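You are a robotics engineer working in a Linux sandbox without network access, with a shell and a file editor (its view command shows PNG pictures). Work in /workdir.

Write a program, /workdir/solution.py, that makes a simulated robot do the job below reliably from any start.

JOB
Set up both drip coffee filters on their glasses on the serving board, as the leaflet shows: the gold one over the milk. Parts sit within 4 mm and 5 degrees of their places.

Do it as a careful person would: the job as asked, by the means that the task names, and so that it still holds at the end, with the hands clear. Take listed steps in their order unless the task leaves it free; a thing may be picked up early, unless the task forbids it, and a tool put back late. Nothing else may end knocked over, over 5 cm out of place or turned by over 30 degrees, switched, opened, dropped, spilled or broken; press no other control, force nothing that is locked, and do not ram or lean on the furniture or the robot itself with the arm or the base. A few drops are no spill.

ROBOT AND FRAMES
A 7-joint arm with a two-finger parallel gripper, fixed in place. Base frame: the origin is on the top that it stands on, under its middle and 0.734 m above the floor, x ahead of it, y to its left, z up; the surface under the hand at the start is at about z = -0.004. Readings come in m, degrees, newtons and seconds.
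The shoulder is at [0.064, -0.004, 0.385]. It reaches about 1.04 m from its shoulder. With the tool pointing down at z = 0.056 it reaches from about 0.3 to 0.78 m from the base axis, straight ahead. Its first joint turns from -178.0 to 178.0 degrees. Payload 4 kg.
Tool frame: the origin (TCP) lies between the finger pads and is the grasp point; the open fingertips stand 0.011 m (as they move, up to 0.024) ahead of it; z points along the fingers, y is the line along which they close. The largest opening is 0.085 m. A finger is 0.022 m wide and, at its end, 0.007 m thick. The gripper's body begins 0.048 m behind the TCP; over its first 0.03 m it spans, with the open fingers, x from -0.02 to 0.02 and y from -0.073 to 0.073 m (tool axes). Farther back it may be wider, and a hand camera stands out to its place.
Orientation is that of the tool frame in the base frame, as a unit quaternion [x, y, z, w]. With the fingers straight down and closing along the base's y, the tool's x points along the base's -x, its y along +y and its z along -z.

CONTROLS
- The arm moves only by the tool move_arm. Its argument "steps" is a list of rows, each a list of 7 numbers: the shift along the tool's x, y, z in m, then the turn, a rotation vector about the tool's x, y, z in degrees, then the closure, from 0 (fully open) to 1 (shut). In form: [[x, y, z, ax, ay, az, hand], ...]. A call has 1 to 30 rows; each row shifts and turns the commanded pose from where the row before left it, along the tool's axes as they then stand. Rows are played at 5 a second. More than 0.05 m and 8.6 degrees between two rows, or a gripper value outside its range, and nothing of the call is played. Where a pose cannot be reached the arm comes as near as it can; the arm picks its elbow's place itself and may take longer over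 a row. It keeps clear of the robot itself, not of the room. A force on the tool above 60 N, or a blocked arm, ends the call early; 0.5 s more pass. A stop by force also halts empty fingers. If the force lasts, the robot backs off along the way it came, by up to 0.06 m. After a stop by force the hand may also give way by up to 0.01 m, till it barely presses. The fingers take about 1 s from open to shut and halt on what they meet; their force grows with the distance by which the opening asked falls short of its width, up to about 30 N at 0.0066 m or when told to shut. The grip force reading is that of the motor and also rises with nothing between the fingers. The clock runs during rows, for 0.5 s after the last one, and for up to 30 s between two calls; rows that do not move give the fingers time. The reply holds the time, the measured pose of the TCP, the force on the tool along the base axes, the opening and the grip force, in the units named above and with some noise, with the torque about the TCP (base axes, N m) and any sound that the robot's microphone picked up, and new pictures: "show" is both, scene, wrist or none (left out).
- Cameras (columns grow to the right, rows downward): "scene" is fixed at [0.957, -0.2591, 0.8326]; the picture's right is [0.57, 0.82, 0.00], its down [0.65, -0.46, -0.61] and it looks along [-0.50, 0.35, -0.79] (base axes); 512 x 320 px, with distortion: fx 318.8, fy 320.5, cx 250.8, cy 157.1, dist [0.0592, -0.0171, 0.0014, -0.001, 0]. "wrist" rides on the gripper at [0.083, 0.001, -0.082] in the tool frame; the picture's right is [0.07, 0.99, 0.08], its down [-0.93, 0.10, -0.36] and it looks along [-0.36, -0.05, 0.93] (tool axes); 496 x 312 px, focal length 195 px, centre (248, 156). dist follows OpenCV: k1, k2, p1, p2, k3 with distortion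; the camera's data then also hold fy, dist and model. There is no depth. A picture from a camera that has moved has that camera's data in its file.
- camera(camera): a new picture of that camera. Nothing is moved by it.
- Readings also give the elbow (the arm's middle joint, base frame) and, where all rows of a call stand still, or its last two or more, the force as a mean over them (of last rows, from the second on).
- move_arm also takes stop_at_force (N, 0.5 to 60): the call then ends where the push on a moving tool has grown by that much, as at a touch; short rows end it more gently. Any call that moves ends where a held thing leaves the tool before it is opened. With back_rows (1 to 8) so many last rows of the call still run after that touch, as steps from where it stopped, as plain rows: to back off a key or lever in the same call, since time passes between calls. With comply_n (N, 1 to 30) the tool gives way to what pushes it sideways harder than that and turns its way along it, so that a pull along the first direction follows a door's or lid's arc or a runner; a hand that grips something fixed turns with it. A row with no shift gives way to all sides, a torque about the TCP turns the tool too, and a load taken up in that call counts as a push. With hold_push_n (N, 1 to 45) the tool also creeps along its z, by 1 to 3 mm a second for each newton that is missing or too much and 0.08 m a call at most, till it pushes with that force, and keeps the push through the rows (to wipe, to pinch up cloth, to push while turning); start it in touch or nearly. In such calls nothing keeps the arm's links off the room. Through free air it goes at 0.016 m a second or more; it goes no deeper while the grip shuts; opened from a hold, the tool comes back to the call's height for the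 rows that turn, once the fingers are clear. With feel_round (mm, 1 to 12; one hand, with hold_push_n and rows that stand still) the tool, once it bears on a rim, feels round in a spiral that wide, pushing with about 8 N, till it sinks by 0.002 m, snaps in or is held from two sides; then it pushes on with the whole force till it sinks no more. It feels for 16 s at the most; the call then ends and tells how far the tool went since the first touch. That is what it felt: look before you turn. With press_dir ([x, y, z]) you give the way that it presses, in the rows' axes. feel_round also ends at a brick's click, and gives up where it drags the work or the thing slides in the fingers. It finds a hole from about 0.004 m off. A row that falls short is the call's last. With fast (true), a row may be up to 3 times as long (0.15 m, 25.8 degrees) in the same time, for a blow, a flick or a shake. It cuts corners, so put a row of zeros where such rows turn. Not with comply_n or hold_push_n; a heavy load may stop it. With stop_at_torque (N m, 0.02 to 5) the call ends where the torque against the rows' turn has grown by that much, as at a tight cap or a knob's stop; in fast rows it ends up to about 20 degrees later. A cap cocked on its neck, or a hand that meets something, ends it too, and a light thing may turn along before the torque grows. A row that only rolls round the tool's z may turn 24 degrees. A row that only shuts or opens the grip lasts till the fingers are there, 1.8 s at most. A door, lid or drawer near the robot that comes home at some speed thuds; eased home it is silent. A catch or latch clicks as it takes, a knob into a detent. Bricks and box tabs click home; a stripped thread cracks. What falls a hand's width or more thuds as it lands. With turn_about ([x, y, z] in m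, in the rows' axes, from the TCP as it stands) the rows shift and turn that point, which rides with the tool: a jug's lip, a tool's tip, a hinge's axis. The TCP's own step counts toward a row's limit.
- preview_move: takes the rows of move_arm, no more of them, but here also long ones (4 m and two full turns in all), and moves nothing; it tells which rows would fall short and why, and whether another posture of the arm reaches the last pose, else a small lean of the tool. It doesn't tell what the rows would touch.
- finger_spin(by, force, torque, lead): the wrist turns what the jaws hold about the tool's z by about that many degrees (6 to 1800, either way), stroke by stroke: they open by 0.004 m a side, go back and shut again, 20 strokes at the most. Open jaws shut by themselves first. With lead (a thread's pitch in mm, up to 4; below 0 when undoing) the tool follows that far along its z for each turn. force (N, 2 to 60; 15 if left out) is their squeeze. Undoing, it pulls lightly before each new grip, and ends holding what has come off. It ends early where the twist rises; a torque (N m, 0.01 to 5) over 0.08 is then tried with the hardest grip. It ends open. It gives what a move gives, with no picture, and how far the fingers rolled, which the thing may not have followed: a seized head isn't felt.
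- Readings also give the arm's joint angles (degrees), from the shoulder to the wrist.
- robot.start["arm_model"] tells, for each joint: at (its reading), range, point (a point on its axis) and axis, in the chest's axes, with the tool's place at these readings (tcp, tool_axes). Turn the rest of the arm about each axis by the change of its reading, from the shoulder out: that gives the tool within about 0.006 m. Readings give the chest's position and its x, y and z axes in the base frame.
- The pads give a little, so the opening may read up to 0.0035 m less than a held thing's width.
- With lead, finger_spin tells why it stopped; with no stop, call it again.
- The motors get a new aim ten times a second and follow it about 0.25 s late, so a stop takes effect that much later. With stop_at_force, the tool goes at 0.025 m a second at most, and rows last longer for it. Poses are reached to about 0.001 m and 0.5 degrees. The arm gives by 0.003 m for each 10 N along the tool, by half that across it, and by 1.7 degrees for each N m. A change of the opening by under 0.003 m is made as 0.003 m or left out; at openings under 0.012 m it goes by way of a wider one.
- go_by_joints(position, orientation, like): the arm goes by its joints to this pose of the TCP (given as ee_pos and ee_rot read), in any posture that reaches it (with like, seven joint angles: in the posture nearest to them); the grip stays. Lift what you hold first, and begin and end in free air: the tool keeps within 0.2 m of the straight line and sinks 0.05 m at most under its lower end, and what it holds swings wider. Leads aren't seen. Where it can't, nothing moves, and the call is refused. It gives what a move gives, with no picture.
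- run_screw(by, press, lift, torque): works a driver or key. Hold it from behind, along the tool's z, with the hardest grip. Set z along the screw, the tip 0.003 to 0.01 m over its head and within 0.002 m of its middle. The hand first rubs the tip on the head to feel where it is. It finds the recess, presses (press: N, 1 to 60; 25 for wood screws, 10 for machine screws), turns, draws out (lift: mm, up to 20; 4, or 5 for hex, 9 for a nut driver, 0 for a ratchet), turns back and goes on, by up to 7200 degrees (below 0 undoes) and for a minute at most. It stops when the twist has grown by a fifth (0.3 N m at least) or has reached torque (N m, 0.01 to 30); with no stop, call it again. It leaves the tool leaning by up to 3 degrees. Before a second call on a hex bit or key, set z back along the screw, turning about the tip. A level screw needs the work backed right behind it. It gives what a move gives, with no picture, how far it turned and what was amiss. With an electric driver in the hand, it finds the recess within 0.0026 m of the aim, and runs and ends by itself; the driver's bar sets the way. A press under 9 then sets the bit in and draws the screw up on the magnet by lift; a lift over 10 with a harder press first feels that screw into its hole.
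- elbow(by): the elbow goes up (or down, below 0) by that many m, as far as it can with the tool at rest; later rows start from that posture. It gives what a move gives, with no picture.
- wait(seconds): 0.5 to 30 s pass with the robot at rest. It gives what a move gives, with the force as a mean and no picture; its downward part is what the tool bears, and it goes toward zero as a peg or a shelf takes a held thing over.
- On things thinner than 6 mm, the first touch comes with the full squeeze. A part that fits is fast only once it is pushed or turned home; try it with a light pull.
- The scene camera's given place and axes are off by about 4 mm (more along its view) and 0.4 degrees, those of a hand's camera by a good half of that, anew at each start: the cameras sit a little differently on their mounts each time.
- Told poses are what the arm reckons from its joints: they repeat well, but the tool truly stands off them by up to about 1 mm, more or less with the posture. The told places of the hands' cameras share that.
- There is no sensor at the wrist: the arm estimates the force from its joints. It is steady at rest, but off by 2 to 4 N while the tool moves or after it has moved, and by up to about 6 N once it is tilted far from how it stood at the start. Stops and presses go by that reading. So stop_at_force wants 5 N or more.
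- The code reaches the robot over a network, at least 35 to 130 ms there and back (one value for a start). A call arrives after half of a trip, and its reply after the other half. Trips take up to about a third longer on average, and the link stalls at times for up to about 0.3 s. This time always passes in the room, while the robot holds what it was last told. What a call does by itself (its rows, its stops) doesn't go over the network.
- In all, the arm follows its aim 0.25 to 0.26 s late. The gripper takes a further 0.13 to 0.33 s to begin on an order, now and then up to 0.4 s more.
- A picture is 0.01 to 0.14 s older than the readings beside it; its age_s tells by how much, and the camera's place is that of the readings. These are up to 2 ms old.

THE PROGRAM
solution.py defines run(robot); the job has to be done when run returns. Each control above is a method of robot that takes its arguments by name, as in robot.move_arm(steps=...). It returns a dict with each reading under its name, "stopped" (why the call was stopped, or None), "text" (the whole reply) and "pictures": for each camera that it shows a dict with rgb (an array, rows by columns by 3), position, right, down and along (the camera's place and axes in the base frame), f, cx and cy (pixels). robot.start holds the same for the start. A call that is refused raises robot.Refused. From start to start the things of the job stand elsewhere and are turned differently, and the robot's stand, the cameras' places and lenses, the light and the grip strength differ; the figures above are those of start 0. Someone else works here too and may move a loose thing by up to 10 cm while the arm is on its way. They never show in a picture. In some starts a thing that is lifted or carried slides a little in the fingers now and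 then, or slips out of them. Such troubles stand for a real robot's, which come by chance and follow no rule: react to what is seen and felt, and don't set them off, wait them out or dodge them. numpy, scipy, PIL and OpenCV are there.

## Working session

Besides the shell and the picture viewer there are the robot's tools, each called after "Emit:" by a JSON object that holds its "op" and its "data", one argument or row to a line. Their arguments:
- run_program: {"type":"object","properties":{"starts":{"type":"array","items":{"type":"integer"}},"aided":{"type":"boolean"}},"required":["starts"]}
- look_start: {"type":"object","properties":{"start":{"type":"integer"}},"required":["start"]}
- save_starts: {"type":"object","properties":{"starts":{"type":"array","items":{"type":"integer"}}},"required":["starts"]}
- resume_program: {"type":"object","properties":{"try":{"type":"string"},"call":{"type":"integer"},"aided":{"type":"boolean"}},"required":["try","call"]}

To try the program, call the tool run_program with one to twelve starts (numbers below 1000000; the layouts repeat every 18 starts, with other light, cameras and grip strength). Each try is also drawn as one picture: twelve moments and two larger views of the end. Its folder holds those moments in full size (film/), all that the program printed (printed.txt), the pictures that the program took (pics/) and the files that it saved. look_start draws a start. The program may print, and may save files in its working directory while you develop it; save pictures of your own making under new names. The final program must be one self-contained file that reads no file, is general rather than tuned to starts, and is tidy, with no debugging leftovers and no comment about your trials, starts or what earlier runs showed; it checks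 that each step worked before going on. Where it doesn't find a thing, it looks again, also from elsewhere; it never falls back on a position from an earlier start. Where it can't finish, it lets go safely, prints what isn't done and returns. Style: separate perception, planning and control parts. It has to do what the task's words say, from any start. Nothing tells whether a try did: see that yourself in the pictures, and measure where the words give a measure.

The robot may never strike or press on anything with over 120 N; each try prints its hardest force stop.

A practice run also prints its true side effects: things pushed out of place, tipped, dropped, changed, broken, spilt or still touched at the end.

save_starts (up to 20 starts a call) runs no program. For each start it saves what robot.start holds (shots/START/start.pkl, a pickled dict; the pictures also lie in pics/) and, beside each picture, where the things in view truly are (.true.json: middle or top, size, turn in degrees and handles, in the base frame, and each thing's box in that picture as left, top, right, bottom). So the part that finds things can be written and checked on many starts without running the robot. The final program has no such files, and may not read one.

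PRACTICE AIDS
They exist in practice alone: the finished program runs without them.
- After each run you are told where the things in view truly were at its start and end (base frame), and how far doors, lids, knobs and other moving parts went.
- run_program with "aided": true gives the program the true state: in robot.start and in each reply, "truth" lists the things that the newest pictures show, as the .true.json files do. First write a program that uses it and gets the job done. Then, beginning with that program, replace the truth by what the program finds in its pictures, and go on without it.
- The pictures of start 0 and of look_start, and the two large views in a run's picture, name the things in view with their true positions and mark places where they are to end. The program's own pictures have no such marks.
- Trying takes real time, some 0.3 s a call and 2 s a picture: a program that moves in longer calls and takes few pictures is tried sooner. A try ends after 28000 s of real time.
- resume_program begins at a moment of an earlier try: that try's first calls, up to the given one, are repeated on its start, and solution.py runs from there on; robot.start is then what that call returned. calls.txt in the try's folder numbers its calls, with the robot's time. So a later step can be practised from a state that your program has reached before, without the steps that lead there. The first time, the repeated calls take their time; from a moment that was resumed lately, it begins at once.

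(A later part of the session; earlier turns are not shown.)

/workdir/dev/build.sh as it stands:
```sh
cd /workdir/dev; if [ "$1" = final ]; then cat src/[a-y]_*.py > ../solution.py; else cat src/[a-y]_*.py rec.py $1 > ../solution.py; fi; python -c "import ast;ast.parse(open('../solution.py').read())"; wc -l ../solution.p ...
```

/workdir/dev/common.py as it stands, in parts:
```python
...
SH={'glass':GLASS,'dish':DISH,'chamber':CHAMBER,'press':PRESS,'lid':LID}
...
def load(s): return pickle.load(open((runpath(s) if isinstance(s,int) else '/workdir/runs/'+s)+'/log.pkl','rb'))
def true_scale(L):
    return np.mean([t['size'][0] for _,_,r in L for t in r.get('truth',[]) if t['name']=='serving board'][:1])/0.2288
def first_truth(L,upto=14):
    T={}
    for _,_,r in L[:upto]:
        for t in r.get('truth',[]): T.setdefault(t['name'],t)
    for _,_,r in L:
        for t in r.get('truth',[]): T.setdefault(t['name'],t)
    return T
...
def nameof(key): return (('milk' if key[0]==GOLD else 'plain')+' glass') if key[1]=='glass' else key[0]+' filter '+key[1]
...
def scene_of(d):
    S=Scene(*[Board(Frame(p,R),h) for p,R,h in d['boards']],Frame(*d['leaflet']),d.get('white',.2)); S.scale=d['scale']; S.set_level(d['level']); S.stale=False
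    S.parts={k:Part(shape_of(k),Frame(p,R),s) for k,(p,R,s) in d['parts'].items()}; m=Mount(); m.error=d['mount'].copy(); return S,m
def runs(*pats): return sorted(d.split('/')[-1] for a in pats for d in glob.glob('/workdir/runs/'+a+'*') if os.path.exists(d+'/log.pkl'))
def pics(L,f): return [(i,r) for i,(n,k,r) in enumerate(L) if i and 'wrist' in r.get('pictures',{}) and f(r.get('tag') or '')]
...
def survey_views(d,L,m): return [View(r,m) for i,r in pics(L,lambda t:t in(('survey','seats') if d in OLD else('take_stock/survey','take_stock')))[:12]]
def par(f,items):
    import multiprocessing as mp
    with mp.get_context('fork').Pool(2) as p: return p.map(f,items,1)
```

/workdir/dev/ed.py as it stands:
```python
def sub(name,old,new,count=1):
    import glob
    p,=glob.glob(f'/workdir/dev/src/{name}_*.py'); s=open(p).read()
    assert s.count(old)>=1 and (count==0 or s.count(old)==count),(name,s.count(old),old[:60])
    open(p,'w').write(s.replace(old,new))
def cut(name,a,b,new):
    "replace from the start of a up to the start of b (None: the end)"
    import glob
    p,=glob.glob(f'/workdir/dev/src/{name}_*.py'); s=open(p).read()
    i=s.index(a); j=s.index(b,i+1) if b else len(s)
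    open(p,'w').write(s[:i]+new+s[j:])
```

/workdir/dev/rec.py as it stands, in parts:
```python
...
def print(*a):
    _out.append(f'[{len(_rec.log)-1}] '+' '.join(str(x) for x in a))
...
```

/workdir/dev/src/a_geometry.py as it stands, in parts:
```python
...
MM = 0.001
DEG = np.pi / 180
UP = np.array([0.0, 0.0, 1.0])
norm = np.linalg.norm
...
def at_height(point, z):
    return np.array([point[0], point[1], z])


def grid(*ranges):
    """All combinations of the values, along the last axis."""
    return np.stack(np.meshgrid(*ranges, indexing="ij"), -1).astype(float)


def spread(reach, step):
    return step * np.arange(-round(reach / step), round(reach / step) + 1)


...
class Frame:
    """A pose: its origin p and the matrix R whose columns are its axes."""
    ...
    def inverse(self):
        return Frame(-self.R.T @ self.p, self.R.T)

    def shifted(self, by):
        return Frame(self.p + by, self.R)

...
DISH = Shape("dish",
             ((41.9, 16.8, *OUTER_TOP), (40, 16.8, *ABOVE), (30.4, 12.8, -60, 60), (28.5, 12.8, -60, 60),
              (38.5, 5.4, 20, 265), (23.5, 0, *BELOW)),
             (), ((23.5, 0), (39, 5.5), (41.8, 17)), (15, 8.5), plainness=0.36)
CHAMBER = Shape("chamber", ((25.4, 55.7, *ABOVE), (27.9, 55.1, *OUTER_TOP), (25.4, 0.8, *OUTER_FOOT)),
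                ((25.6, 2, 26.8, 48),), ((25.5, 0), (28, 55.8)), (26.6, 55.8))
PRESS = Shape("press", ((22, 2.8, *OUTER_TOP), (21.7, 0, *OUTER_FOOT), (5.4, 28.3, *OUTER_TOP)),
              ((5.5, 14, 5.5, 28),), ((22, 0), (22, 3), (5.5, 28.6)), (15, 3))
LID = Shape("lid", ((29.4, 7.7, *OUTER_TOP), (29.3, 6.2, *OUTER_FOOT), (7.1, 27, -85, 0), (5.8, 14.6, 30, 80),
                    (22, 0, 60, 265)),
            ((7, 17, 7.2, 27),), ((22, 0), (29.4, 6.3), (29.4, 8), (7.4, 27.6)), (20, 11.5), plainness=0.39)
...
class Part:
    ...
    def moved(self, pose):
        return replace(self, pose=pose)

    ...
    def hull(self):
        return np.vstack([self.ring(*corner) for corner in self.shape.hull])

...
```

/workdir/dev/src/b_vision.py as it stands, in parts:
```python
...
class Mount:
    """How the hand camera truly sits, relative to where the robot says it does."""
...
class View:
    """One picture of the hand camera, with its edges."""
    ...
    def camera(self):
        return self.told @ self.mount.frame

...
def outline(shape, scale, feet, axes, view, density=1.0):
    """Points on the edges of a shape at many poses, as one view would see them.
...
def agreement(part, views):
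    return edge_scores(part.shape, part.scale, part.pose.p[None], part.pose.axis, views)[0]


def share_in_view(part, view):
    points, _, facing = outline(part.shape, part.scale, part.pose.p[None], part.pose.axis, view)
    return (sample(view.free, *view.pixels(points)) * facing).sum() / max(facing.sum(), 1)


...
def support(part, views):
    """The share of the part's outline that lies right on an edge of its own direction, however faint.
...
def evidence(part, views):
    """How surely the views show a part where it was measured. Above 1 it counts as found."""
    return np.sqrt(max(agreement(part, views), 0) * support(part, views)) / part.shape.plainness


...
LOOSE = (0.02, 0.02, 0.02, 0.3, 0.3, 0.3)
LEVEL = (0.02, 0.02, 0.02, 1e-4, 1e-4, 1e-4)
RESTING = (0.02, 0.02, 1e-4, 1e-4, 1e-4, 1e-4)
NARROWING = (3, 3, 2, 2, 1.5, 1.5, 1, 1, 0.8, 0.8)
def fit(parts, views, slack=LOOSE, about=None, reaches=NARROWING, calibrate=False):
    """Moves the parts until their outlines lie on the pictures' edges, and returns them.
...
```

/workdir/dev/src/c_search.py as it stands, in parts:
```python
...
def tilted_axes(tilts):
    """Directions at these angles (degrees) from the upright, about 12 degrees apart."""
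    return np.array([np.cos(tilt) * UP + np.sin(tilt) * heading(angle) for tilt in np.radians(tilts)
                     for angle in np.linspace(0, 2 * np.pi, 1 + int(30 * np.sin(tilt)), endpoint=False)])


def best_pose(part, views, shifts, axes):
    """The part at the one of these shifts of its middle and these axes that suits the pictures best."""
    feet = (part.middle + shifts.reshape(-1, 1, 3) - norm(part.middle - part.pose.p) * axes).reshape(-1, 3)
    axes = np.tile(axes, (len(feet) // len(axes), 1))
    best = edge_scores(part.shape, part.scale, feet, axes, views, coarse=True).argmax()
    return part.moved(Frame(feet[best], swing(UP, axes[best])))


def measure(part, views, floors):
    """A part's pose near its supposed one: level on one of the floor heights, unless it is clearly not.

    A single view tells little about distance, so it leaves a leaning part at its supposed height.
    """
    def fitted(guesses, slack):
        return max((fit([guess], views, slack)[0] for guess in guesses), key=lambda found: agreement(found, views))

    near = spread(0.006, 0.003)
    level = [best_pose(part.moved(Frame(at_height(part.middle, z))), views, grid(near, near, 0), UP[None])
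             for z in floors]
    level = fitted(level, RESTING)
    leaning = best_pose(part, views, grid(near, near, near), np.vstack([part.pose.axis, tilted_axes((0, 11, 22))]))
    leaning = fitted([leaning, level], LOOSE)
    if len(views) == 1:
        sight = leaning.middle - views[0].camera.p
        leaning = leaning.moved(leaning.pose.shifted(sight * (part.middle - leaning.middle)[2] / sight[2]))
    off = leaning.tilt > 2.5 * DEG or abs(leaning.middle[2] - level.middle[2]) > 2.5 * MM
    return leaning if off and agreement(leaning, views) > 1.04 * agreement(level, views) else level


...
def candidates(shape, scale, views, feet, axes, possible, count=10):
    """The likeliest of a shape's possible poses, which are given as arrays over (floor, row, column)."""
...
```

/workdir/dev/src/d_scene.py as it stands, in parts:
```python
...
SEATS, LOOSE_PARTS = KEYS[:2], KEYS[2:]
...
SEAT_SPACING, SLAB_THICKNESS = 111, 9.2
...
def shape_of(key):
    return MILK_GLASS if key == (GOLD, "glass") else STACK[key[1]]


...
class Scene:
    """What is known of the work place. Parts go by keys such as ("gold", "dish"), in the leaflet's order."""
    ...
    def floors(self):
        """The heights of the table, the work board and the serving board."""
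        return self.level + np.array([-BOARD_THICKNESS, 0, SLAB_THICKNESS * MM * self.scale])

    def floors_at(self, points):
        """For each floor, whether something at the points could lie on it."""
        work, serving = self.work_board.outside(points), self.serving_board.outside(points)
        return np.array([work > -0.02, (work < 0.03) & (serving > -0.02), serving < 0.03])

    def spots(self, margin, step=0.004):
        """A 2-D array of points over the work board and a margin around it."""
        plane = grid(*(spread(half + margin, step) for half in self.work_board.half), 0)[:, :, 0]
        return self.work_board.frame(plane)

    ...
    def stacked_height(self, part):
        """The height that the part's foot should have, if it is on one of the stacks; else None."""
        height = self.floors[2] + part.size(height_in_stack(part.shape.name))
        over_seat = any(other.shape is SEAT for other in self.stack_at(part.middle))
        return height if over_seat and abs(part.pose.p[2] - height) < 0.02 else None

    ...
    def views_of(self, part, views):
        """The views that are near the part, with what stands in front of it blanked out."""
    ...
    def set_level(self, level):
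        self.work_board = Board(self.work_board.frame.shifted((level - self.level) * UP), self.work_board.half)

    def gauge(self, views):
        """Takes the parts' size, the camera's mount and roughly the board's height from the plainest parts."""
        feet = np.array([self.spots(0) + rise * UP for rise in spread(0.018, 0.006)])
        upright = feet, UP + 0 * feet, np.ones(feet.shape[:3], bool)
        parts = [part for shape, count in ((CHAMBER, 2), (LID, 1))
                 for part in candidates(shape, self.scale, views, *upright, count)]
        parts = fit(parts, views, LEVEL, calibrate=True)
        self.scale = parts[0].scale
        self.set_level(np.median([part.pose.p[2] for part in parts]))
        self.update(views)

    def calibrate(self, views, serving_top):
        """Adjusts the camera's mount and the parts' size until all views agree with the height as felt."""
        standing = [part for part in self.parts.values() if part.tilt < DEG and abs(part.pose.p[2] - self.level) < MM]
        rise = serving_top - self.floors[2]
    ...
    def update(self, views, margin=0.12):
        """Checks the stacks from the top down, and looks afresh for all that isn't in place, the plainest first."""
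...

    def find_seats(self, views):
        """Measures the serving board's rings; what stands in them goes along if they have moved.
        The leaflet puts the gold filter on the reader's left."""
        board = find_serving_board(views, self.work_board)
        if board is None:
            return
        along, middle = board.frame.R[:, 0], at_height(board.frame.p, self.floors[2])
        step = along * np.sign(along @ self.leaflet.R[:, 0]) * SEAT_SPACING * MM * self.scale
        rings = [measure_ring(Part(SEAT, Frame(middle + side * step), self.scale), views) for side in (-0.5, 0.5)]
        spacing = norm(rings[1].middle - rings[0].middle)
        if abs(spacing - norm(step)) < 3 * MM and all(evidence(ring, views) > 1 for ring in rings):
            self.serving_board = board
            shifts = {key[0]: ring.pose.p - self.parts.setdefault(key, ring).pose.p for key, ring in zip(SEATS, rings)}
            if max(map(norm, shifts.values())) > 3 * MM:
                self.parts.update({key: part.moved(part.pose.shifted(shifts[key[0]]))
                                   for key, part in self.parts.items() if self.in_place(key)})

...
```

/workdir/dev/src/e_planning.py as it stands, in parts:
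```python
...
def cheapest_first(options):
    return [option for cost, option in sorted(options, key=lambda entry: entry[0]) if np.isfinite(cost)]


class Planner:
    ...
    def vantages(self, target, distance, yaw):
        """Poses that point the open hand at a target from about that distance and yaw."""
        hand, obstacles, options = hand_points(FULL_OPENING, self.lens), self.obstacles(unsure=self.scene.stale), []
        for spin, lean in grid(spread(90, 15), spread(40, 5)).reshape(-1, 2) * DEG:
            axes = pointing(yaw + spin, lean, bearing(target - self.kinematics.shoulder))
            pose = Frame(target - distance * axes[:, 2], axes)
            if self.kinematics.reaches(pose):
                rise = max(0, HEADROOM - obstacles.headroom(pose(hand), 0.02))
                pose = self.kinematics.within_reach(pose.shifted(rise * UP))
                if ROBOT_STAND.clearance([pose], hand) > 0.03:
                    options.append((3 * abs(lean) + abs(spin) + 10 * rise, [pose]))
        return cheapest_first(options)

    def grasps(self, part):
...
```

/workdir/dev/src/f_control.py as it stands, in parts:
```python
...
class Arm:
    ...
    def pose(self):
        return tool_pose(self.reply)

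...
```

```bash
cd /workdir/dev; cat > tmeas.py <<'EOF'
# every close measurement of the logs again, against the truth
from common import *
import common
np.set_printoptions(precision=1)
def cases(d):
    L=load(d); out=[]; P=pics(L,lambda t:'close_in' in t or 'inspect' in t); i=0
    while i<len(P):
        tag=P[i][1]['tag']; n=2 if 'inspect' in tag else 1; grp=P[i:i+n]; i+=n
        if n==2 and (len(grp)<2 or grp[1][1]['tag']!=tag): i-=1; continue
        S,m=scene_of(grp[-1][1]['snap']); key=tuple(tag.split()[1:])
        V=[View(r,m) for _,r in grp]
        if n==2: key=min((k for k in S.parts if k[1]!='seat' and k[1]==key[1]),key=lambda k:norm(S.parts[k].top-V[0].tool.p),default=None)
        T={t['name']:t for _,r in grp for t in r['truth']}
        if key in S.parts and nameof(key) in T: yield grp[0][0],S,key,V,T[nameof(key)]
def variants(part,views,floors):
    near=spread(.006,.003)
    lv=[fit([best_pose(part.moved(Frame(at_height(part.middle,z))),views,grid(near,near,0),UP[None])],views,RESTING)[0] for z in floors]
    level=max(lv,key=lambda f:agreement(f,views))
    le=best_pose(part,views,grid(near,near,near),np.vstack([part.pose.axis,tilted_axes((0,11,22))]))
    ln=[fit([g],views,LOOSE)[0] for g in(le,level)]
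    def sl(l):
        if len(views)>1: return l
        s=l.middle-views[0].camera.p; return l.moved(l.pose.shifted(s*(part.middle-l.middle)[2]/s[2]))
    return lv,ln,[sl(l) for l in ln]
def one(d):
    R=[]
    for i,S,key,V,t in cases(d):
        g=S.parts.pop(key); seen=S.views_of(g,V); h=S.stacked_height(g)
        f=lambda p:dict(a=float(agreement(p,seen)),s=float(support(p,seen)),e=float(evidence(p,seen)),tilt=p.tilt/DEG,d=(p.middle-t['centre'])*1000)
        lv,ln,ls=variants(g,seen,S.floors[S.floors_at(g.middle)] if h is None else [h])
        R.append(dict(d=d,i=i,key=key,n=len(V),tt=t['tilt'],g=f(g),lv=[f(p) for p in lv],ln=[f(p) for p in ln],ls=[f(p) for p in ls]))
    return R
if __name__=='__main__':
    pickle.dump(sum(par(one,runs('013','014','015')),[]),open('/tmp/meas.pkl','wb'))
EOF
ulimit -v 3500000; time timeout 560 python tmeas.py; cat ../runs/015_start45/out.txt
```

```text
[45]   update missing/weak/moved [] [('gold glass', 1.33), ('silver glass', 1.34)] []
[45] work place: the serving board's rings were not found
[257]   meas gold press close_in [2.8 2.6 0. ] tilt 0.0 7.9 1.04
[261]   meas gold press close_in [-2.4 -2.4 -0. ] tilt 7.9 0.0 1.76
[265]   meas gold press close_in [2.3 2.4 0. ] tilt 0.0 8.7 1.1
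[269]   meas gold press close_in [-2.  -2.2  0. ] tilt 8.7 0.0 1.78
[269] gold press: its pose is unclear
[313]   LOST gold press close_in 0.72
[313] gold press: something is not where it should be
[466] Both filters are set up on their glasses.
[466] cpu 107
real	0m25.911s
user	0m48.011s
sys	0m1.338s
```

```bash
cd /workdir/dev; cat > t1.py <<'EOF'
from common import *
np.set_printoptions(precision=1)
R=pickle.load(open('/tmp/meas.pkl','rb')); print(len(R))
def choose(r,by,k,k2=None):
    lv=max(r['lv'],key=lambda f:f[by]); j=max((0,1),key=lambda j:r['ln'][j][by]); ls=r['ls'][j]
    off=ls['tilt']>2.5 or abs(ls['d'][2]-lv['d'][2])>2.5
    return (ls if off and ls[by]>k*lv[by] else lv),lv,ls,off
for by,k in(('a',1.04),('e',1.0),('e',1.04),('e',1.1)):
    bad=[]
    for r in R:
        c,lv,ls,off=choose(r,by,k)
        if (norm(c['d'])>2.5 or abs(c['tilt']-(r['tt'] or 0))>3) and norm(r['g']['d'])<10: bad.append((r,c,lv,ls))
    print(by,k,len(bad))
    for r,c,lv,ls in bad: print('   ',r['d'],r['i'],r['key'],r['n'],'tt',r['tt'],'tilt %.1f'%c['tilt'],c['d'],'lv %.2f %.2f ls %.2f %.2f'%(lv['a'],lv['e'],ls['a'],ls['e']))
print('truly leaning')
for r in R:
    c,lv,ls,off=choose(r,'e',1)
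    if r['tt']: print('   ',r['d'],r['i'],r['key'],r['n'],'tt',r['tt'],'tilt %.1f'%ls['tilt'],ls['d'],'lv %.2f %.2f ls %.2f %.2f'%(lv['a'],lv['e'],ls['a'],ls['e']))
print('level but off',sorted([(round(ls['e']/lv['e'],2),r['key'][1],r['n']) for r in R if not r['tt'] and norm(r['g']['d'])<10 for c,lv,ls,off in [choose(r,'e',1)] if off])[-8:])
for nm in SH:
  for n in (1,2): print(nm,n,np.sort([choose(r,'e',1.04)[0]['e'] for r in R if r['key'][1]==nm and r['n']==n and norm(r['g']['d'])<10])[:6].round(2).tolist(), [round(choose(r,'e',1.04)[0]['e'],2) for r in R if r['key'][1]==nm and r['n']==n and norm(r['g']['d'])>10])
EOF
python t1.py
```

```text
537
a 1.04 28
    013_start27 241 ('silver', 'press') 1 tt 20 tilt 18.4 [ 1.4 -0.1  2.7] lv 0.51 0.95 ls 0.84 1.96
    014_start33 109 ('gold', 'glass') 1 tt 0 tilt 0.0 [0.4 0.7 8.6] lv 0.68 1.89 ls 0.67 1.90
    014_start33 126 ('gold', 'glass') 2 tt 0 tilt 0.0 [0.8 0.3 9.1] lv 0.82 2.46 ls 0.83 2.47
    014_start33 133 ('silver', 'glass') 1 tt 0 tilt 0.0 [0.5 1.1 8.6] lv 0.67 3.07 ls 0.67 3.07
    014_start33 150 ('silver', 'glass') 2 tt 0 tilt 0.0 [0.6 0.6 9.2] lv 0.77 3.68 ls 0.77 3.69
    014_start33 158 ('gold', 'dish') 1 tt 0 tilt 0.0 [-3.3  3.8  9. ] lv 0.90 1.82 ls 0.89 1.79
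    014_start33 210 ('gold', 'dish') 1 tt 0 tilt 0.0 [-3.3  3.8  9. ] lv 0.92 1.89 ls 0.91 1.84
    014_start33 262 ('gold', 'dish') 1 tt 0 tilt 0.0 [-3.3  3.7  9. ] lv 0.91 1.86 ls 0.91 1.87
    014_start33 315 ('gold', 'dish') 1 tt 0 tilt 0.0 [-3.2  4.1  9. ] lv 0.91 1.84 ls 0.89 1.78
    014_start33 367 ('gold', 'dish') 1 tt 0 tilt 0.0 [-3.4  3.8  9. ] lv 0.91 1.86 ls 0.90 1.82
    014_start33 419 ('gold', 'dish') 1 tt 0 tilt 0.0 [-3.2  3.5  9. ] lv 0.91 1.83 ls 0.90 1.85
    014_start34 61 ('gold', 'glass') 1 tt 0 tilt 0.0 [ 0.6 -0.2  9.2] lv 0.77 2.22 ls 0.77 2.22
    014_start34 78 ('gold', 'glass') 2 tt 0 tilt 0.0 [0.4 0.1 9.6] lv 0.85 2.58 ls 0.85 2.58
    014_start34 85 ('silver', 'glass') 1 tt 0 tilt 0.0 [0.6 0.7 9.2] lv 0.58 2.73 ls 0.59 2.76
    014_start34 102 ('silver', 'glass') 2 tt 0 tilt 0.0 [0.7 0.3 9.7] lv 0.78 3.81 ls 0.78 3.81
    014_start34 110 ('gold', 'dish') 1 tt 0 tilt 0.0 [ 2.5 -2.8  8.9] lv 0.90 2.00 ls 0.90 1.97
    014_start34 154 ('gold', 'dish') 1 tt 0 tilt 0.0 [ 2.7 -2.8  8.9] lv 0.91 1.98 ls 0.91 1.97
    014_start34 158 ('gold', 'dish') 1 tt 0 tilt 0.0 [ 2.6 -3.2  8.9] lv 0.88 1.97 ls 0.88 1.98
    014_start34 206 ('gold', 'dish') 1 tt 0 tilt 0.0 [ 2.7 -3.   8.9] lv 0.91 2.00 ls 0.91 1.99
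    014_start34 251 ('gold', 'dish') 1 tt 0 tilt 0.0 [ 2.5 -2.9  8.9] lv 0.89 2.01 ls 0.89 1.99
    014_start34 255 ('gold', 'dish') 1 tt 0 tilt 0.0 [ 2.5 -3.1  8.9] lv 0.91 2.01 ls 0.91 2.01
    014_start34 303 ('gold', 'dish') 1 tt 0 tilt 0.0 [ 2.6 -2.9  8.9] lv 0.91 2.00 ls 0.91 2.00
    014_start34 307 ('gold', 'dish') 1 tt 0 tilt 0.0 [ 2.6 -3.1  8.9] lv 0.90 1.96 ls 0.90 1.96
    014_start34 355 ('gold', 'dish') 1 tt 0 tilt 0.0 [ 2.6 -2.8  8.9] lv 0.89 1.97 ls 0.89 1.95
    014_start34 359 ('gold', 'dish') 1 tt 0 tilt 0.0 [ 2.7 -2.8  8.9] lv 0.90 1.98 ls 0.90 1.97
    015_start45 257 ('gold', 'press') 1 tt 0 tilt 7.9 [ 2.3  2.6 -0.3] lv 0.68 1.47 ls 0.71 1.04
    015_start45 265 ('gold', 'press') 1 tt 0 tilt 8.7 [ 2.3  2.5 -0.3] lv 0.63 1.51 ls 0.71 1.10
    015_start45 313 ('gold', 'press') 1 tt 0 tilt 9.1 [ 2.5  2.9 -0.3] lv 0.61 1.31 ls 0.73 0.72
e 1.0 27
    013_start1 216 ('gold', 'press') 1 tt 0 tilt 0.8 [ 1.3 -1.6 -2.3] lv 0.67 1.59 ls 0.69 1.65
    013_start1 224 ('gold', 'press') 1 tt 0 tilt 0.5 [ 1.6 -1.6 -2.5] lv 0.66 1.53 ls 0.67 1.61
    013_start27 241 ('silver', 'press') 1 tt 20 tilt 18.4 [ 1.4 -0.1  2.7] lv 0.51 0.95 ls 0.84 1.96
    014_start33 109 ('gold', 'glass') 1 tt 0 tilt 0.0 [0.4 0.7 8.6] lv 0.68 1.89 ls 0.67 1.90
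    014_start33 126 ('gold', 'glass') 2 tt 0 tilt 0.0 [0.8 0.3 9.1] lv 0.82 2.46 ls 0.83 2.47
    014_start33 133 ('silver', 'glass') 1 tt 0 tilt 0.0 [0.5 1.1 8.6] lv 0.67 3.07 ls 0.67 3.07
    014_start33 150 ('silver', 'glass') 2 tt 0 tilt 0.0 [0.6 0.6 9.2] lv 0.77 3.68 ls 0.77 3.70
    014_start33 158 ('gold', 'dish') 1 tt 0 tilt 0.0 [-3.3  3.8  9. ] lv 0.90 1.82 ls 0.89 1.79
    014_start33 210 ('gold', 'dish') 1 tt 0 tilt 0.0 [-3.3  3.8  9. ] lv 0.92 1.89 ls 0.91 1.84
    014_start33 262 ('gold', 'dish') 1 tt 0 tilt 0.0 [-3.3  3.7  9. ] lv 0.91 1.86 ls 0.91 1.87
    014_start33 315 ('gold', 'dish') 1 tt 0 tilt 0.0 [-3.2  4.1  9. ] lv 0.91 1.84 ls 0.89 1.78
    014_start33 367 ('gold', 'dish') 1 tt 0 tilt 0.0 [-3.4  3.8  9. ] lv 0.91 1.86 ls 0.90 1.82
    014_start33 419 ('gold', 'dish') 1 tt 0 tilt 0.0 [-3.2  3.5  9. ] lv 0.91 1.83 ls 0.90 1.87
    014_start34 61 ('gold', 'glass') 1 tt 0 tilt 0.0 [ 0.6 -0.2  9.2] lv 0.77 2.22 ls 0.77 2.22
    014_start34 78 ('gold', 'glass') 2 tt 0 tilt 0.0 [0.4 0.1 9.6] lv 0.85 2.58 ls 0.85 2.58
    014_start34 85 ('silver', 'glass') 1 tt 0 tilt 0.0 [0.6 0.7 9.2] lv 0.58 2.73 ls 0.59 2.76
    014_start34 102 ('silver', 'glass') 2 tt 0 tilt 0.0 [0.7 0.3 9.7] lv 0.78 3.81 ls 0.78 3.81
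    014_start34 110 ('gold', 'dish') 1 tt 0 tilt 0.0 [ 2.5 -2.8  8.9] lv 0.90 2.00 ls 0.90 1.97
    014_start34 154 ('gold', 'dish') 1 tt 0 tilt 0.0 [ 2.7 -2.8  8.9] lv 0.91 1.98 ls 0.91 1.97
    014_start34 158 ('gold', 'dish') 1 tt 0 tilt 0.0 [ 2.6 -3.2  8.9] lv 0.88 1.97 ls 0.88 1.97
    014_start34 206 ('gold', 'dish') 1 tt 0 tilt 0.0 [ 2.7 -3.   8.9] lv 0.91 2.00 ls 0.91 1.99
    014_start34 251 ('gold', 'dish') 1 tt 0 tilt 0.0 [ 2.5 -2.9  8.9] lv 0.89 2.01 ls 0.89 1.99
    014_start34 255 ('gold', 'dish') 1 tt 0 tilt 0.0 [ 2.5 -3.1  8.9] lv 0.91 2.01 ls 0.91 2.01
    014_start34 303 ('gold', 'dish') 1 tt 0 tilt 0.0 [ 2.6 -2.9  8.9] lv 0.91 2.00 ls 0.91 2.00
    014_start34 307 ('gold', 'dish') 1 tt 0 tilt 0.0 [ 2.6 -3.1  8.9] lv 0.90 1.96 ls 0.90 1.96
    014_start34 355 ('gold', 'dish') 1 tt 0 tilt 0.0 [ 2.6 -2.8  8.9] lv 0.89 1.97 ls 0.89 1.95
    014_start34 359 ('gold', 'dish') 1 tt 0 tilt 0.0 [ 2.7 -2.8  8.9] lv 0.90 1.98 ls 0.90 1.97
e 1.04 27
    013_start1 216 ('gold', 'press') 1 tt 0 tilt 0.8 [ 1.3 -1.6 -2.3] lv 0.67 1.59 ls 0.69 1.65
    013_start1 224 ('gold', 'press') 1 tt 0 tilt 0.5 [ 1.6 -1.6 -2.5] lv 0.66 1.53 ls 0.67 1.61
    013_start27 241 ('silver', 'press') 1 tt 20 tilt 18.4 [ 1.4 -0.1  2.7] lv 0.51 0.95 ls 0.84 1.96
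    014_start33 109 ('gold', 'glass') 1 tt 0 tilt 0.0 [0.4 0.7 8.6] lv 0.68 1.89 ls 0.67 1.90
    014_start33 126 ('gold', 'glass') 2 tt 0 tilt 0.0 [0.8 0.3 9.1] lv 0.82 2.46 ls 0.83 2.47
    014_start33 133 ('silver', 'glass') 1 tt 0 tilt 0.0 [0.5 1.1 8.6] lv 0.67 3.07 ls 0.67 3.07
    014_start33 150 ('silver', 'glass') 2 tt 0 tilt 0.0 [0.6 0.6 9.2] lv 0.77 3.68 ls 0.77 3.70
    014_start33 158 ('gold', 'dish') 1 tt 0 tilt 0.0 [-3.3  3.8  9. ] lv 0.90 1.82 ls 0.89 1.79
    014_start33 210 ('gold', 'dish') 1 tt 0 tilt 0.0 [-3.3  3.8  9. ] lv 0.92 1.89 ls 0.91 1.84
    014_start33 262 ('gold', 'dish') 1 tt 0 tilt 0.0 [-3.3  3.7  9. ] lv 0.91 1.86 ls 0.91 1.87
    014_start33 315 ('gold', 'dish') 1 tt 0 tilt 0.0 [-3.2  4.1  9. ] lv 0.91 1.84 ls 0.89 1.78
    014_start33 367 ('gold', 'dish') 1 tt 0 tilt 0.0 [-3.4  3.8  9. ] lv 0.91 1.86 ls 0.90 1.82
    014_start33 419 ('gold', 'dish') 1 tt 0 tilt 0.0 [-3.2  3.5  9. ] lv 0.91 1.83 ls 0.90 1.87
    014_start34 61 ('gold', 'glass') 1 tt 0 tilt 0.0 [ 0.6 -0.2  9.2] lv 0.77 2.22 ls 0.77 2.22
    014_start34 78 ('gold', 'glass') 2 tt 0 tilt 0.0 [0.4 0.1 9.6] lv 0.85 2.58 ls 0.85 2.58
    014_start34 85 ('silver', 'glass') 1 tt 0 tilt 0.0 [0.6 0.7 9.2] lv 0.58 2.73 ls 0.59 2.76
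    014_start34 102 ('silver', 'glass') 2 tt 0 tilt 0.0 [0.7 0.3 9.7] lv 0.78 3.81 ls 0.78 3.81
    014_start34 110 ('gold', 'dish') 1 tt 0 tilt 0.0 [ 2.5 -2.8  8.9] lv 0.90 2.00 ls 0.90 1.97
    014_start34 154 ('gold', 'dish') 1 tt 0 tilt 0.0 [ 2.7 -2.8  8.9] lv 0.91 1.98 ls 0.91 1.97
    014_start34 158 ('gold', 'dish') 1 tt 0 tilt 0.0 [ 2.6 -3.2  8.9] lv 0.88 1.97 ls 0.88 1.97
    014_start34 206 ('gold', 'dish') 1 tt 0 tilt 0.0 [ 2.7 -3.   8.9] lv 0.91 2.00 ls 0.91 1.99
    014_start34 251 ('gold', 'dish') 1 tt 0 tilt 0.0 [ 2.5 -2.9  8.9] lv 0.89 2.01 ls 0.89 1.99
    014_start34 255 ('gold', 'dish') 1 tt 0 tilt 0.0 [ 2.5 -3.1  8.9] lv 0.91 2.01 ls 0.91 2.01
    014_start34 303 ('gold', 'dish') 1 tt 0 tilt 0.0 [ 2.6 -2.9  8.9] lv 0.91 2.00 ls 0.91 2.00
    014_start34 307 ('gold', 'dish') 1 tt 0 tilt 0.0 [ 2.6 -3.1  8.9] lv 0.90 1.96 ls 0.90 1.96
    014_start34 355 ('gold', 'dish') 1 tt 0 tilt 0.0 [ 2.6 -2.8  8.9] lv 0.89 1.97 ls 0.89 1.95
    014_start34 359 ('gold', 'dish') 1 tt 0 tilt 0.0 [ 2.7 -2.8  8.9] lv 0.90 1.98 ls 0.90 1.97
e 1.1 25
    013_start27 241 ('silver', 'press') 1 tt 20 tilt 18.4 [ 1.4 -0.1  2.7] lv 0.51 0.95 ls 0.84 1.96
    014_start33 109 ('gold', 'glass') 1 tt 0 tilt 0.0 [0.4 0.7 8.6] lv 0.68 1.89 ls 0.67 1.90
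    014_start33 126 ('gold', 'glass') 2 tt 0 tilt 0.0 [0.8 0.3 9.1] lv 0.82 2.46 ls 0.83 2.47
    014_start33 133 ('silver', 'glass') 1 tt 0 tilt 0.0 [0.5 1.1 8.6] lv 0.67 3.07 ls 0.67 3.07
    014_start33 150 ('silver', 'glass') 2 tt 0 tilt 0.0 [0.6 0.6 9.2] lv 0.77 3.68 ls 0.77 3.70
    014_start33 158 ('gold', 'dish') 1 tt 0 tilt 0.0 [-3.3  3.8  9. ] lv 0.90 1.82 ls 0.89 1.79
    014_start33 210 ('gold', 'dish') 1 tt 0 tilt 0.0 [-3.3  3.8  9. ] lv 0.92 1.89 ls 0.91 1.84
    014_start33 262 ('gold', 'dish') 1 tt 0 tilt 0.0 [-3.3  3.7  9. ] lv 0.91 1.86 ls 0.91 1.87
    014_start33 315 ('gold', 'dish') 1 tt 0 tilt 0.0 [-3.2  4.1  9. ] lv 0.91 1.84 ls 0.89 1.78
    014_start33 367 ('gold', 'dish') 1 tt 0 tilt 0.0 [-3.4  3.8  9. ] lv 0.91 1.86 ls 0.90 1.82
    014_start33 419 ('gold', 'dish') 1 tt 0 tilt 0.0 [-3.2  3.5  9. ] lv 0.91 1.83 ls 0.90 1.87
    014_start34 61 ('gold', 'glass') 1 tt 0 tilt 0.0 [ 0.6 -0.2  9.2] lv 0.77 2.22 ls 0.77 2.22
    014_start34 78 ('gold', 'glass') 2 tt 0 tilt 0.0 [0.4 0.1 9.6] lv 0.85 2.58 ls 0.85 2.58
    014_start34 85 ('silver', 'glass') 1 tt 0 tilt 0.0 [0.6 0.7 9.2] lv 0.58 2.73 ls 0.59 2.76
    014_start34 102 ('silver', 'glass') 2 tt 0 tilt 0.0 [0.7 0.3 9.7] lv 0.78 3.81 ls 0.78 3.81
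    014_start34 110 ('gold', 'dish') 1 tt 0 tilt 0.0 [ 2.5 -2.8  8.9] lv 0.90 2.00 ls 0.90 1.97
    014_start34 154 ('gold', 'dish') 1 tt 0 tilt 0.0 [ 2.7 -2.8  8.9] lv 0.91 1.98 ls 0.91 1.97
    014_start34 158 ('gold', 'dish') 1 tt 0 tilt 0.0 [ 2.6 -3.2  8.9] lv 0.88 1.97 ls 0.88 1.97
    014_start34 206 ('gold', 'dish') 1 tt 0 tilt 0.0 [ 2.7 -3.   8.9] lv 0.91 2.00 ls 0.91 1.99
    014_start34 251 ('gold', 'dish') 1 tt 0 tilt 0.0 [ 2.5 -2.9  8.9] lv 0.89 2.01 ls 0.89 1.99
    014_start34 255 ('gold', 'dish') 1 tt 0 tilt 0.0 [ 2.5 -3.1  8.9] lv 0.91 2.01 ls 0.91 2.01
    014_start34 303 ('gold', 'dish') 1 tt 0 tilt 0.0 [ 2.6 -2.9  8.9] lv 0.91 2.00 ls 0.91 2.00
    014_start34 307 ('gold', 'dish') 1 tt 0 tilt 0.0 [ 2.6 -3.1  8.9] lv 0.90 1.96 ls 0.90 1.96
    014_start34 355 ('gold', 'dish') 1 tt 0 tilt 0.0 [ 2.6 -2.8  8.9] lv 0.89 1.97 ls 0.89 1.95
    014_start34 359 ('gold', 'dish') 1 tt 0 tilt 0.0 [ 2.7 -2.8  8.9] lv 0.90 1.98 ls 0.90 1.97
truly leaning
    013_start21 137 ('silver', 'dish') 1 tt 23 tilt 22.7 [ 0.1 -0.1 -0.4] lv 0.58 0.92 ls 0.88 1.87
    013_start22 265 ('gold', 'lid') 1 tt 18 tilt 17.5 [0.4 1.  0.2] lv 0.74 1.09 ls 0.93 1.88
    013_start24 266 ('gold', 'lid') 1 tt 20 tilt 19.4 [-0.2 -0.6 -1.1] lv 0.71 1.26 ls 0.93 1.76
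    013_start27 237 ('silver', 'press') 1 tt 20 tilt 18.9 [0.4 0.7 0.1] lv 0.53 0.92 ls 0.79 1.81
    013_start27 241 ('silver', 'press') 1 tt 20 tilt 18.4 [ 1.4 -0.1  2.7] lv 0.51 0.95 ls 0.84 1.96
    014_start36 111 ('gold', 'dish') 2 tt 6 tilt 5.9 [-0.8 -1.4  0.9] lv 0.70 1.40 ls 0.86 2.10
    014_start36 120 ('gold', 'dish') 1 tt 6 tilt 6.0 [-0.9 -1.5  0.9] lv 0.71 1.20 ls 0.83 1.83
    014_start36 144 ('silver', 'dish') 2 tt 6 tilt 6.0 [-0.6 -1.1  0.8] lv 0.74 1.57 ls 0.88 2.21
    014_start36 153 ('silver', 'dish') 1 tt 6 tilt 6.8 [-1.8 -0.7  0.8] lv 0.67 1.27 ls 0.85 1.89
    014_start39 136 ('silver', 'dish') 2 tt 23 tilt 23.0 [ 0.1  1.  -0.3] lv 0.56 0.99 ls 0.91 2.25
    014_start39 145 ('silver', 'dish') 1 tt 23 tilt 22.9 [ 0.4  1.1 -0.3] lv 0.55 0.97 ls 0.87 1.88
    014_start40 261 ('gold', 'lid') 2 tt 17 tilt 17.1 [-0.5  0.5 -1.2] lv 0.58 0.97 ls 0.94 2.04
    014_start40 270 ('gold', 'lid') 1 tt 17 tilt 16.9 [-0.4  0.2 -1.2] lv 0.73 1.12 ls 0.90 1.78
    014_start42 473 ('gold', 'lid') 2 tt 20 tilt 20.2 [-0.9  1.6 -1.4] lv 0.60 0.71 ls 0.94 2.09
    014_start42 482 ('gold', 'lid') 1 tt 20 tilt 19.5 [-1.   1.4 -1.4] lv 0.81 1.32 ls 0.95 1.79
    015_start45 382 ('silver', 'press') 2 tt 20 tilt 17.9 [0.8 0.2 0.7] lv 0.48 1.06 ls 0.71 1.80
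    015_start45 391 ('silver', 'press') 1 tt 20 tilt 18.6 [0.7 0.  0.7] lv 0.44 0.85 ls 0.83 1.79
    015_start46 137 ('silver', 'dish') 2 tt 20 tilt 20.0 [-0.5  0.3  0.7] lv 0.59 1.12 ls 0.89 2.16
    015_start46 146 ('silver', 'dish') 1 tt 20 tilt 20.0 [-0.6  0.2  0.7] lv 0.58 0.99 ls 0.86 1.86
    015_start47 110 ('gold', 'dish') 2 tt 6 tilt 6.0 [-0.4 -0.2  0.1] lv 0.81 1.54 ls 0.90 2.23
    015_start47 119 ('gold', 'dish') 1 tt 6 tilt 6.2 [-0.7 -0.2  0.1] lv 0.86 1.53 ls 0.91 2.10
    015_start47 143 ('silver', 'dish') 2 tt 20 tilt 19.7 [-0.5 -0.5  0.6] lv 0.66 1.19 ls 0.90 2.19
    015_start47 152 ('silver', 'dish') 1 tt 20 tilt 19.6 [-0.3 -0.7  0.6] lv 0.63 1.12 ls 0.86 1.85
    015_start49 263 ('gold', 'lid') 2 tt 18 tilt 17.7 [-1.   0.2 -0. ] lv 0.65 1.11 ls 0.94 2.03
    015_start49 272 ('gold', 'lid') 1 tt 18 tilt 17.2 [-0.4  0.1 -0. ] lv 0.69 1.04 ls 0.92 1.83
level but off [(0.97, 'chamber', 2), (0.97, 'press', 1), (1.0, 'lid', 2), (1.0, 'press', 1), (1.04, 'press', 1), (1.04, 'press', 1), (1.05, 'press', 1), (1.06, 'lid', 1)]
glass 1 [1.79, 1.79, 1.83, 1.89, 1.91, 1.92] [0.51, 0.68]
glass 2 [2.13, 2.13, 2.27, 2.28, 2.32, 2.32] []
dish 1 [1.47, 1.58, 1.63, 1.66, 1.68, 1.69] [1.85, 1.85, 1.85, 1.85, 1.85, 1.82, 0.43]
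dish 2 [1.7, 1.72, 1.77, 1.77, 1.91, 1.92] []
chamber 1 [1.69, 1.7, 1.72, 1.73, 1.74, 1.75] [0.32]
chamber 2 [1.73, 1.75, 1.78, 1.82, 1.82, 1.85] []
press 1 [1.31, 1.42, 1.46, 1.46, 1.47, 1.48] []
press 2 [1.2, 1.3, 1.34, 1.4, 1.41, 1.42] []
lid 1 [1.71, 1.75, 1.75, 1.76, 1.76, 1.77] [0.39]
lid 2 [1.77, 1.8, 1.82, 1.82, 1.83, 1.88] []
```

```bash
cd /workdir/dev; python - <<'EOF'
from ed import *
sub('c',"key=lambda found: agreement(found, views))\n\n    near = spread(0.006","key=lambda found: evidence(found, views))\n\n    near = spread(0.006")
sub('c',"agreement(leaning, views) > 1.04 * agreement(level, views)","evidence(leaning, views) > 1.12 * evidence(level, views)")
sub('b',"""    points, _, facing = outline(part.shape, part.scale, part.pose.p[None], part.pose.axis, view)
    return (sample""","""    if view.camera.inverse()(part.hull)[:, 2].min() < 0.02:
        return 0.0
    points, _, facing = outline(part.shape, part.scale, part.pose.p[None], part.pose.axis, view)
    return (sample""")
sub('e','''        """Poses that point the open hand at a target from about that distance and yaw."""''','''        """Poses that point the open hand at a target from about that yaw and distance, or else from farther."""''')
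sub('e',"""                    options.append((3 * abs(lean) + abs(spin) + 10 * rise, [pose]))
        return cheapest_first(options)""","""                    options.append((3 * abs(lean) + abs(spin) + 10 * rise, [pose]))
        farther = self.vantages(target, distance + 0.03, yaw) if len(options) < 8 and distance < 0.3 else []
        return cheapest_first(options) + farther""")
EOF
cat > t2.py <<'EOF'
from common import *
np.set_printoptions(precision=1)
def one(d):
    L=load(d); m=Mount(); V=survey_views(d,L,m); T=first_truth(L,36)
    S,_=scene_of(pics(L,lambda t:t=='take_stock/survey')[0][1]['snap']); sc0=S.scale; sc=true_scale(L)
    rec=[]; om=measure_ring
    import common
    def mr(r,v): x=om(r,v); rec.append((x,evidence(x,v))); return x
    common.measure_ring=mr; ou=Scene.update; Scene.update=lambda s,v:s.find_seats(v)
    S.gauge(V); Scene.update=ou; common.measure_ring=om
    lv=np.median([T[nameof(k)]['centre'][2]-shape_of(k).hull[-1][1]*MM*sc/2 for k in LOOSE_PARTS])
    print(d,f"sc0 {100*(sc0/sc-1):.1f} sc {100*(S.scale/sc-1):.1f} level {(S.level-lv)*1000:.1f}",len(S.parts),[round(float(e),2) for _,e in rec],rec and f"spacing {norm(rec[0][0].middle-rec[1][0].middle)*1000-111*S.scale:.1f}",flush=True)
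par(one,runs('013','014','015'))
EOF
ulimit -v 3500000; time timeout 560 python t2.py
```

```text
013_start1 sc0 -1.0 sc -0.3 level -0.9 2 [1.98, 2.0] spacing 0.6
013_start21 sc0 0.7 sc -0.8 level 1.3 2 [2.04, 2.01] spacing 0.9
013_start22 sc0 -1.0 sc -1.6 level 1.0 2 [2.14, 2.09] spacing 1.9
013_start24 sc0 1.6 sc -0.1 level 6.1 2 [1.87, 1.83] spacing 0.3
013_start25 sc0 2.2 sc -0.6 level 5.8 2 [1.96, 2.07] spacing 0.6
013_start27 sc0 0.4 sc -1.9 level 0.8 2 [1.99, 2.05] spacing 2.1
014_start32 sc0 0.4 sc -1.2 level 4.3 2 [2.0, 2.04] spacing 1.3
014_start33 sc0 2.0 sc -0.7 level 1.3 2 [2.09, 2.06] spacing 0.8
014_start34 sc0 0.7 sc -0.7 level 2.2 2 [2.03, 2.04] spacing 0.8
014_start35 sc0 0.4 sc -1.5 level 2.8 2 [1.96, 1.95] spacing 1.6
014_start36 sc0 0.3 sc -0.4 level 3.7 2 [2.01, 1.97] spacing 0.6
014_start37 sc0 -1.0 sc -0.5 level 0.7 2 [2.09, 2.12] spacing 0.7
014_start39 sc0 2.7 sc -0.4 level 4.3 2 [2.03, 2.04] spacing 0.6
014_start38 sc0 0.4 sc -0.9 level 5.2 2 [1.79, 1.84] spacing 1.0
014_start40 sc0 1.3 sc -0.9 level 4.7 2 [2.1, 2.12] spacing 1.0
014_start41 sc0 -1.4 sc -1.3 level 1.8 2 [1.87, 1.9] spacing 1.5
014_start43 sc0 -0.1 sc -1.1 level 1.6 2 [2.08, 2.11] spacing 1.1
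014_start42 sc0 -0.5 sc -2.2 level 0.3 2 [1.86, 1.84] spacing 2.4
015_start33 sc0 -0.1 sc -0.5 level 1.3 2 [2.08, 2.08] spacing 0.5
015_start34 sc0 0.7 sc -0.3 level 1.8 2 [2.05, 2.04] spacing 0.4
015_start44 sc0 2.0 sc -0.7 level 0.4 2 [1.7, 1.8] spacing 0.8
015_start45 sc0 0.4 sc -3.4 level 3.4 0 [1.7, 1.59] spacing 3.5
015_start46 sc0 -1.8 sc -1.2 level 2.3 2 [1.95, 1.93] spacing 1.2
015_start47 sc0 1.2 sc -1.3 level 0.7 2 [2.04, 1.96] spacing 1.6
015_start48 sc0 1.6 sc -0.5 level 2.5 2 [2.06, 2.02] spacing 1.1
015_start49 sc0 -1.4 sc -1.9 level -2.9 2 [1.98, 1.88] spacing 2.3
real	0m54.226s
user	1m43.468s
sys	0m1.547s
```

```bash
cd /workdir/dev; cat > t2.py <<'EOF'
from common import *
np.set_printoptions(precision=1)
def one(d):
    L=load(d); m=Mount(); V=survey_views(d,L,m); T=first_truth(L,36)
    S,_=scene_of(pics(L,lambda t:t=='take_stock/survey')[0][1]['snap']); sc0=S.scale; sc=true_scale(L)
    lv=np.median([T[nameof(k)]['centre'][2]-shape_of(k).hull[-1][1]*MM*sc/2 for k in LOOSE_PARTS])
    feet = np.array([S.spots(0) + rise * UP for rise in spread(0.018, 0.006)])
    upright = feet, UP + 0 * feet, np.ones(feet.shape[:3], bool)
    parts = [part for shape, count in ((CHAMBER, 2), (LID, 1),(DISH,1)) for part in candidates(shape, S.scale, V, *upright, count)]
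    o=[]
    def rep(p): o.append(f"{100*(p[0].scale/sc-1):5.1f} {(np.median([q.pose.p[2] for q in p])-lv)*1000:5.1f} |"); m.error=np.zeros(6)
    rep(fit(parts[:3],V,LEVEL,calibrate=True))
    rep(fit(fit(parts[:3],V,LEVEL,calibrate=True),V,LEVEL,calibrate=True))
    rep(fit(fit(parts[:3],V,LEVEL),V,LEVEL,calibrate=True,reaches=NARROWING[2:]))
    rep(fit(parts,V,LEVEL,calibrate=True))
    print(d,f"sc0 {100*(sc0/sc-1):5.1f} final {100*(L[-1][2]['snap']['scale']/sc-1):5.1f} grain {V[0].grain:.3f}|",*o,flush=True)
par(one,runs('013_start22','013_start27','014_start35','014_start42','014_start41','015'))
EOF
ulimit -v 3500000; time timeout 560 python t2.py
```

```text
013_start22 sc0  -1.0 final  -0.3 grain 0.051|  -1.6   1.0 |  -1.5   1.3 |  -1.1   0.8 |  -1.7   1.2 |
013_start27 sc0   0.4 final  -0.4 grain 0.064|  -1.9   0.8 |  -2.3   1.9 |  -0.9   1.1 |  -0.9   0.3 |
014_start35 sc0   0.4 final  -0.3 grain 0.082|  -1.5   2.8 |  -2.2   3.4 |  -1.4   1.8 |  -1.5   3.6 |
014_start41 sc0  -1.4 final  -0.5 grain 0.058|  -1.3   1.8 |  -1.5   2.3 |  -1.4   1.6 |  -1.4   2.3 |
014_start42 sc0  -0.5 final  -0.5 grain 0.048|  -2.2   0.3 |  -2.3   0.4 |  -2.1   0.3 |  -2.1   0.0 |
015_start33 sc0  -0.1 final  -0.1 grain 0.065|  -0.5   1.3 |  -0.3   1.6 |  -0.9   3.7 |  -0.5   4.4 |
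015_start34 sc0   0.7 final  -0.1 grain 0.077|  -0.3   1.8 |  -0.3   1.9 |  -0.3   1.6 |  -0.2   1.4 |
015_start44 sc0   2.0 final  -0.0 grain 0.110|  -0.7   0.4 |  -0.4  -0.5 |  -0.4  -0.0 |  -0.3  -0.3 |
015_start45 sc0   0.4 final  -0.5 grain 0.059|  -3.4   3.4 |  -3.8   2.4 |  -3.2   4.5 |  -2.0   4.1 |
015_start46 sc0  -1.8 final  -0.2 grain 0.098|  -1.2   2.3 |  -0.5   1.6 |  -2.3   1.2 |  -1.3   2.6 |
015_start47 sc0   1.2 final  -0.3 grain 0.076|  -1.3   0.7 |  -1.5   0.8 |  -1.1   0.9 |  -2.1   0.3 |
015_start48 sc0   1.6 final   0.2 grain 0.054|  -0.5   2.5 |  -0.5   2.9 |  -0.3   1.6 |  -0.5   0.2 |
015_start49 sc0  -1.4 final  -0.3 grain 0.073|  -1.9  -2.9 |  -1.1  -2.9 |  -2.4  -2.1 |  -1.4  -3.5 |
real	0m33.758s
user	1m2.697s
sys	0m1.090s
```

```bash
cd /workdir/dev; python - <<'EOF'
from ed import *
sub('d','''        """Takes the parts' size, the camera's mount and roughly the board's height from the plainest parts."""''',
'''        """Takes the camera's mount and the board's height roughly from the plainest parts, and the size
        of things from the spacing of the rings."""''')
sub('d',"""        self.set_level(np.median([part.pose.p[2] for part in parts]))
        self.update(views)""","""        self.set_level(np.median([part.pose.p[2] for part in parts]))
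        self.find_seats(views, tolerance=7 * MM)
        if self.parts:
            left, right = (self.parts.pop(key) for key in SEATS)
            self.scale = norm(right.middle - left.middle) / (SEAT_SPACING * MM)
            self.update(views)""")
sub('d',"def find_seats(self, views):","def find_seats(self, views, tolerance=3 * MM):")
sub('d',"abs(spacing - norm(step)) < 3 * MM and","abs(spacing - norm(step)) < tolerance and")
EOF
ulimit -v 3500000; time timeout 570 python tgauge.py 015 014_start4 014_start35 013_start27 2>&1 | cut -c1-220
```

```text
013_start27 1.73/1.01 1.83/1.22 1.62/1.28 1.87/0.85 1.95/0.75 1.91/1.17 first 0 [ 0.3 -0.2  1.1] miss [] 12 err 1.4 [] sc 0.4 -0.3 warm 0.51 -0.01 t56
014_start35 1.87/0.99 1.79/1.30 1.69/1.16 1.86/0.77 1.77/1.23 2.19/1.18 first 0 [ 0.2 -0.3  2.9] miss [] 12 err 1.1 [] sc 0.4 -0.3 warm 0.56 0.00 t57
014_start41 1.71/0.82 1.86/1.21 1.60/1.27 1.88/0.74 1.91/1.21 2.24/1.11 first 0 [-0.  -0.2  2.1] miss [] 12 err 2.0 [] sc -1.4 -0.4 warm 0.44 -0.03 t55
014_start40 1.90/1.05 1.74/1.30 1.76/1.17 1.97/0.90 2.13/1.19 2.21/1.24 first 0 [0.7 0.1 2.9] miss [] 12 err 1.0 [] sc 1.3 -0.2 warm 0.47 -0.02 t57
014_start42 1.85/0.97 1.83/1.13 1.57/1.17 1.87/0.85 1.79/0.99 1.90/1.10 first 0 [-0.6  0.7 -0.1] miss [] 12 err 3.5 [('silver', 'dish')] sc -0.5 -0.9 warm 0.56 -0.02 t51
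014_start43 2.01/0.84 1.98/1.32 1.87/1.17 2.09/0.94 1.84/1.36 2.42/1.17 first 0 [ 0.4 -0.5 -0.3] miss [] 12 err 0.6 [] sc -0.1 -0.3 warm 0.49 -0.03 t59
015_start33 2.19/1.19 2.07/1.51 1.88/1.06 1.98/1.12 1.92/1.43 2.75/1.07 first 0 [-0.   0.5  0.8] miss [] 12 err 1.2 [] sc -0.1 -0.1 warm 0.44 -0.03 t59
015_start34 2.16/0.94 1.98/1.47 1.93/1.15 1.92/0.87 2.14/1.40 2.50/1.22 first 0 [-0.1 -0.1  1.6] miss [] 12 err 0.8 [] sc 0.7 -0.1 warm 0.54 -0.03 t58
015_start44 1.91/0.85 1.98/1.26 1.70/1.00 1.23/0.67 1.65/1.07 1.93/1.03 first 0 [-0.8  0.1 -0.2] miss [] 12 err 3.5 [('gold', 'press')] sc 2.0 0.0 warm 0.75 -0.02 t54
015_start45 1.63/1.08 1.76/1.17 1.47/1.20 1.73/0.87 1.63/0.69 1.64/1.13 first 0 [0.5 0.5 3.7] miss [] 12 err 1.6 [] sc 0.4 -0.6 warm 0.63 -0.02 t51
015_start46 1.89/0.82 1.93/1.35 1.69/1.09 1.92/0.83 1.81/1.21 2.21/0.99 first 0 [-0.9  0.6  2.5] miss [] 12 err 1.8 [] sc -1.8 -0.1 warm 0.48 -0.02 t51
015_start47 1.91/0.90 2.03/1.17 1.81/0.99 1.99/0.89 2.00/1.29 2.28/1.15 first 0 [ 0.2 -0.4  0.8] miss [] 12 err 1.1 [] sc 1.2 -0.2 warm 0.60 0.02 t52
015_start48 2.04/0.89 2.11/1.22 2.05/1.14 1.94/0.97 1.76/1.39 2.66/1.10 first 0 [-0.5 -0.1  2.4] miss [] 12 err 1.2 [] sc 1.6 0.2 warm 0.52 -0.02 t54
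015_start49 1.94/0.96 1.70/1.36 1.82/1.33 1.79/0.75 1.86/0.82 2.00/1.17 first 0 [-0.3  0.7 -2.4] miss [] 12 err 1.9 [] sc -1.4 -0.3 warm 0.34 -0.04 t55
real	6m28.168s
user	12m22.585s
sys	0m20.246s
```

```bash
cd /workdir/dev; python - <<'EOF'
from ed import *
sub('a',"((22, 0), (22, 3), (5.5, 28.6)), (15, 3))","((22, 0), (22, 3), (5.5, 28.6)), (15, 3), plainness=0.3)")
EOF
sh build.sh
```

```text
1608 ../solution.py
```

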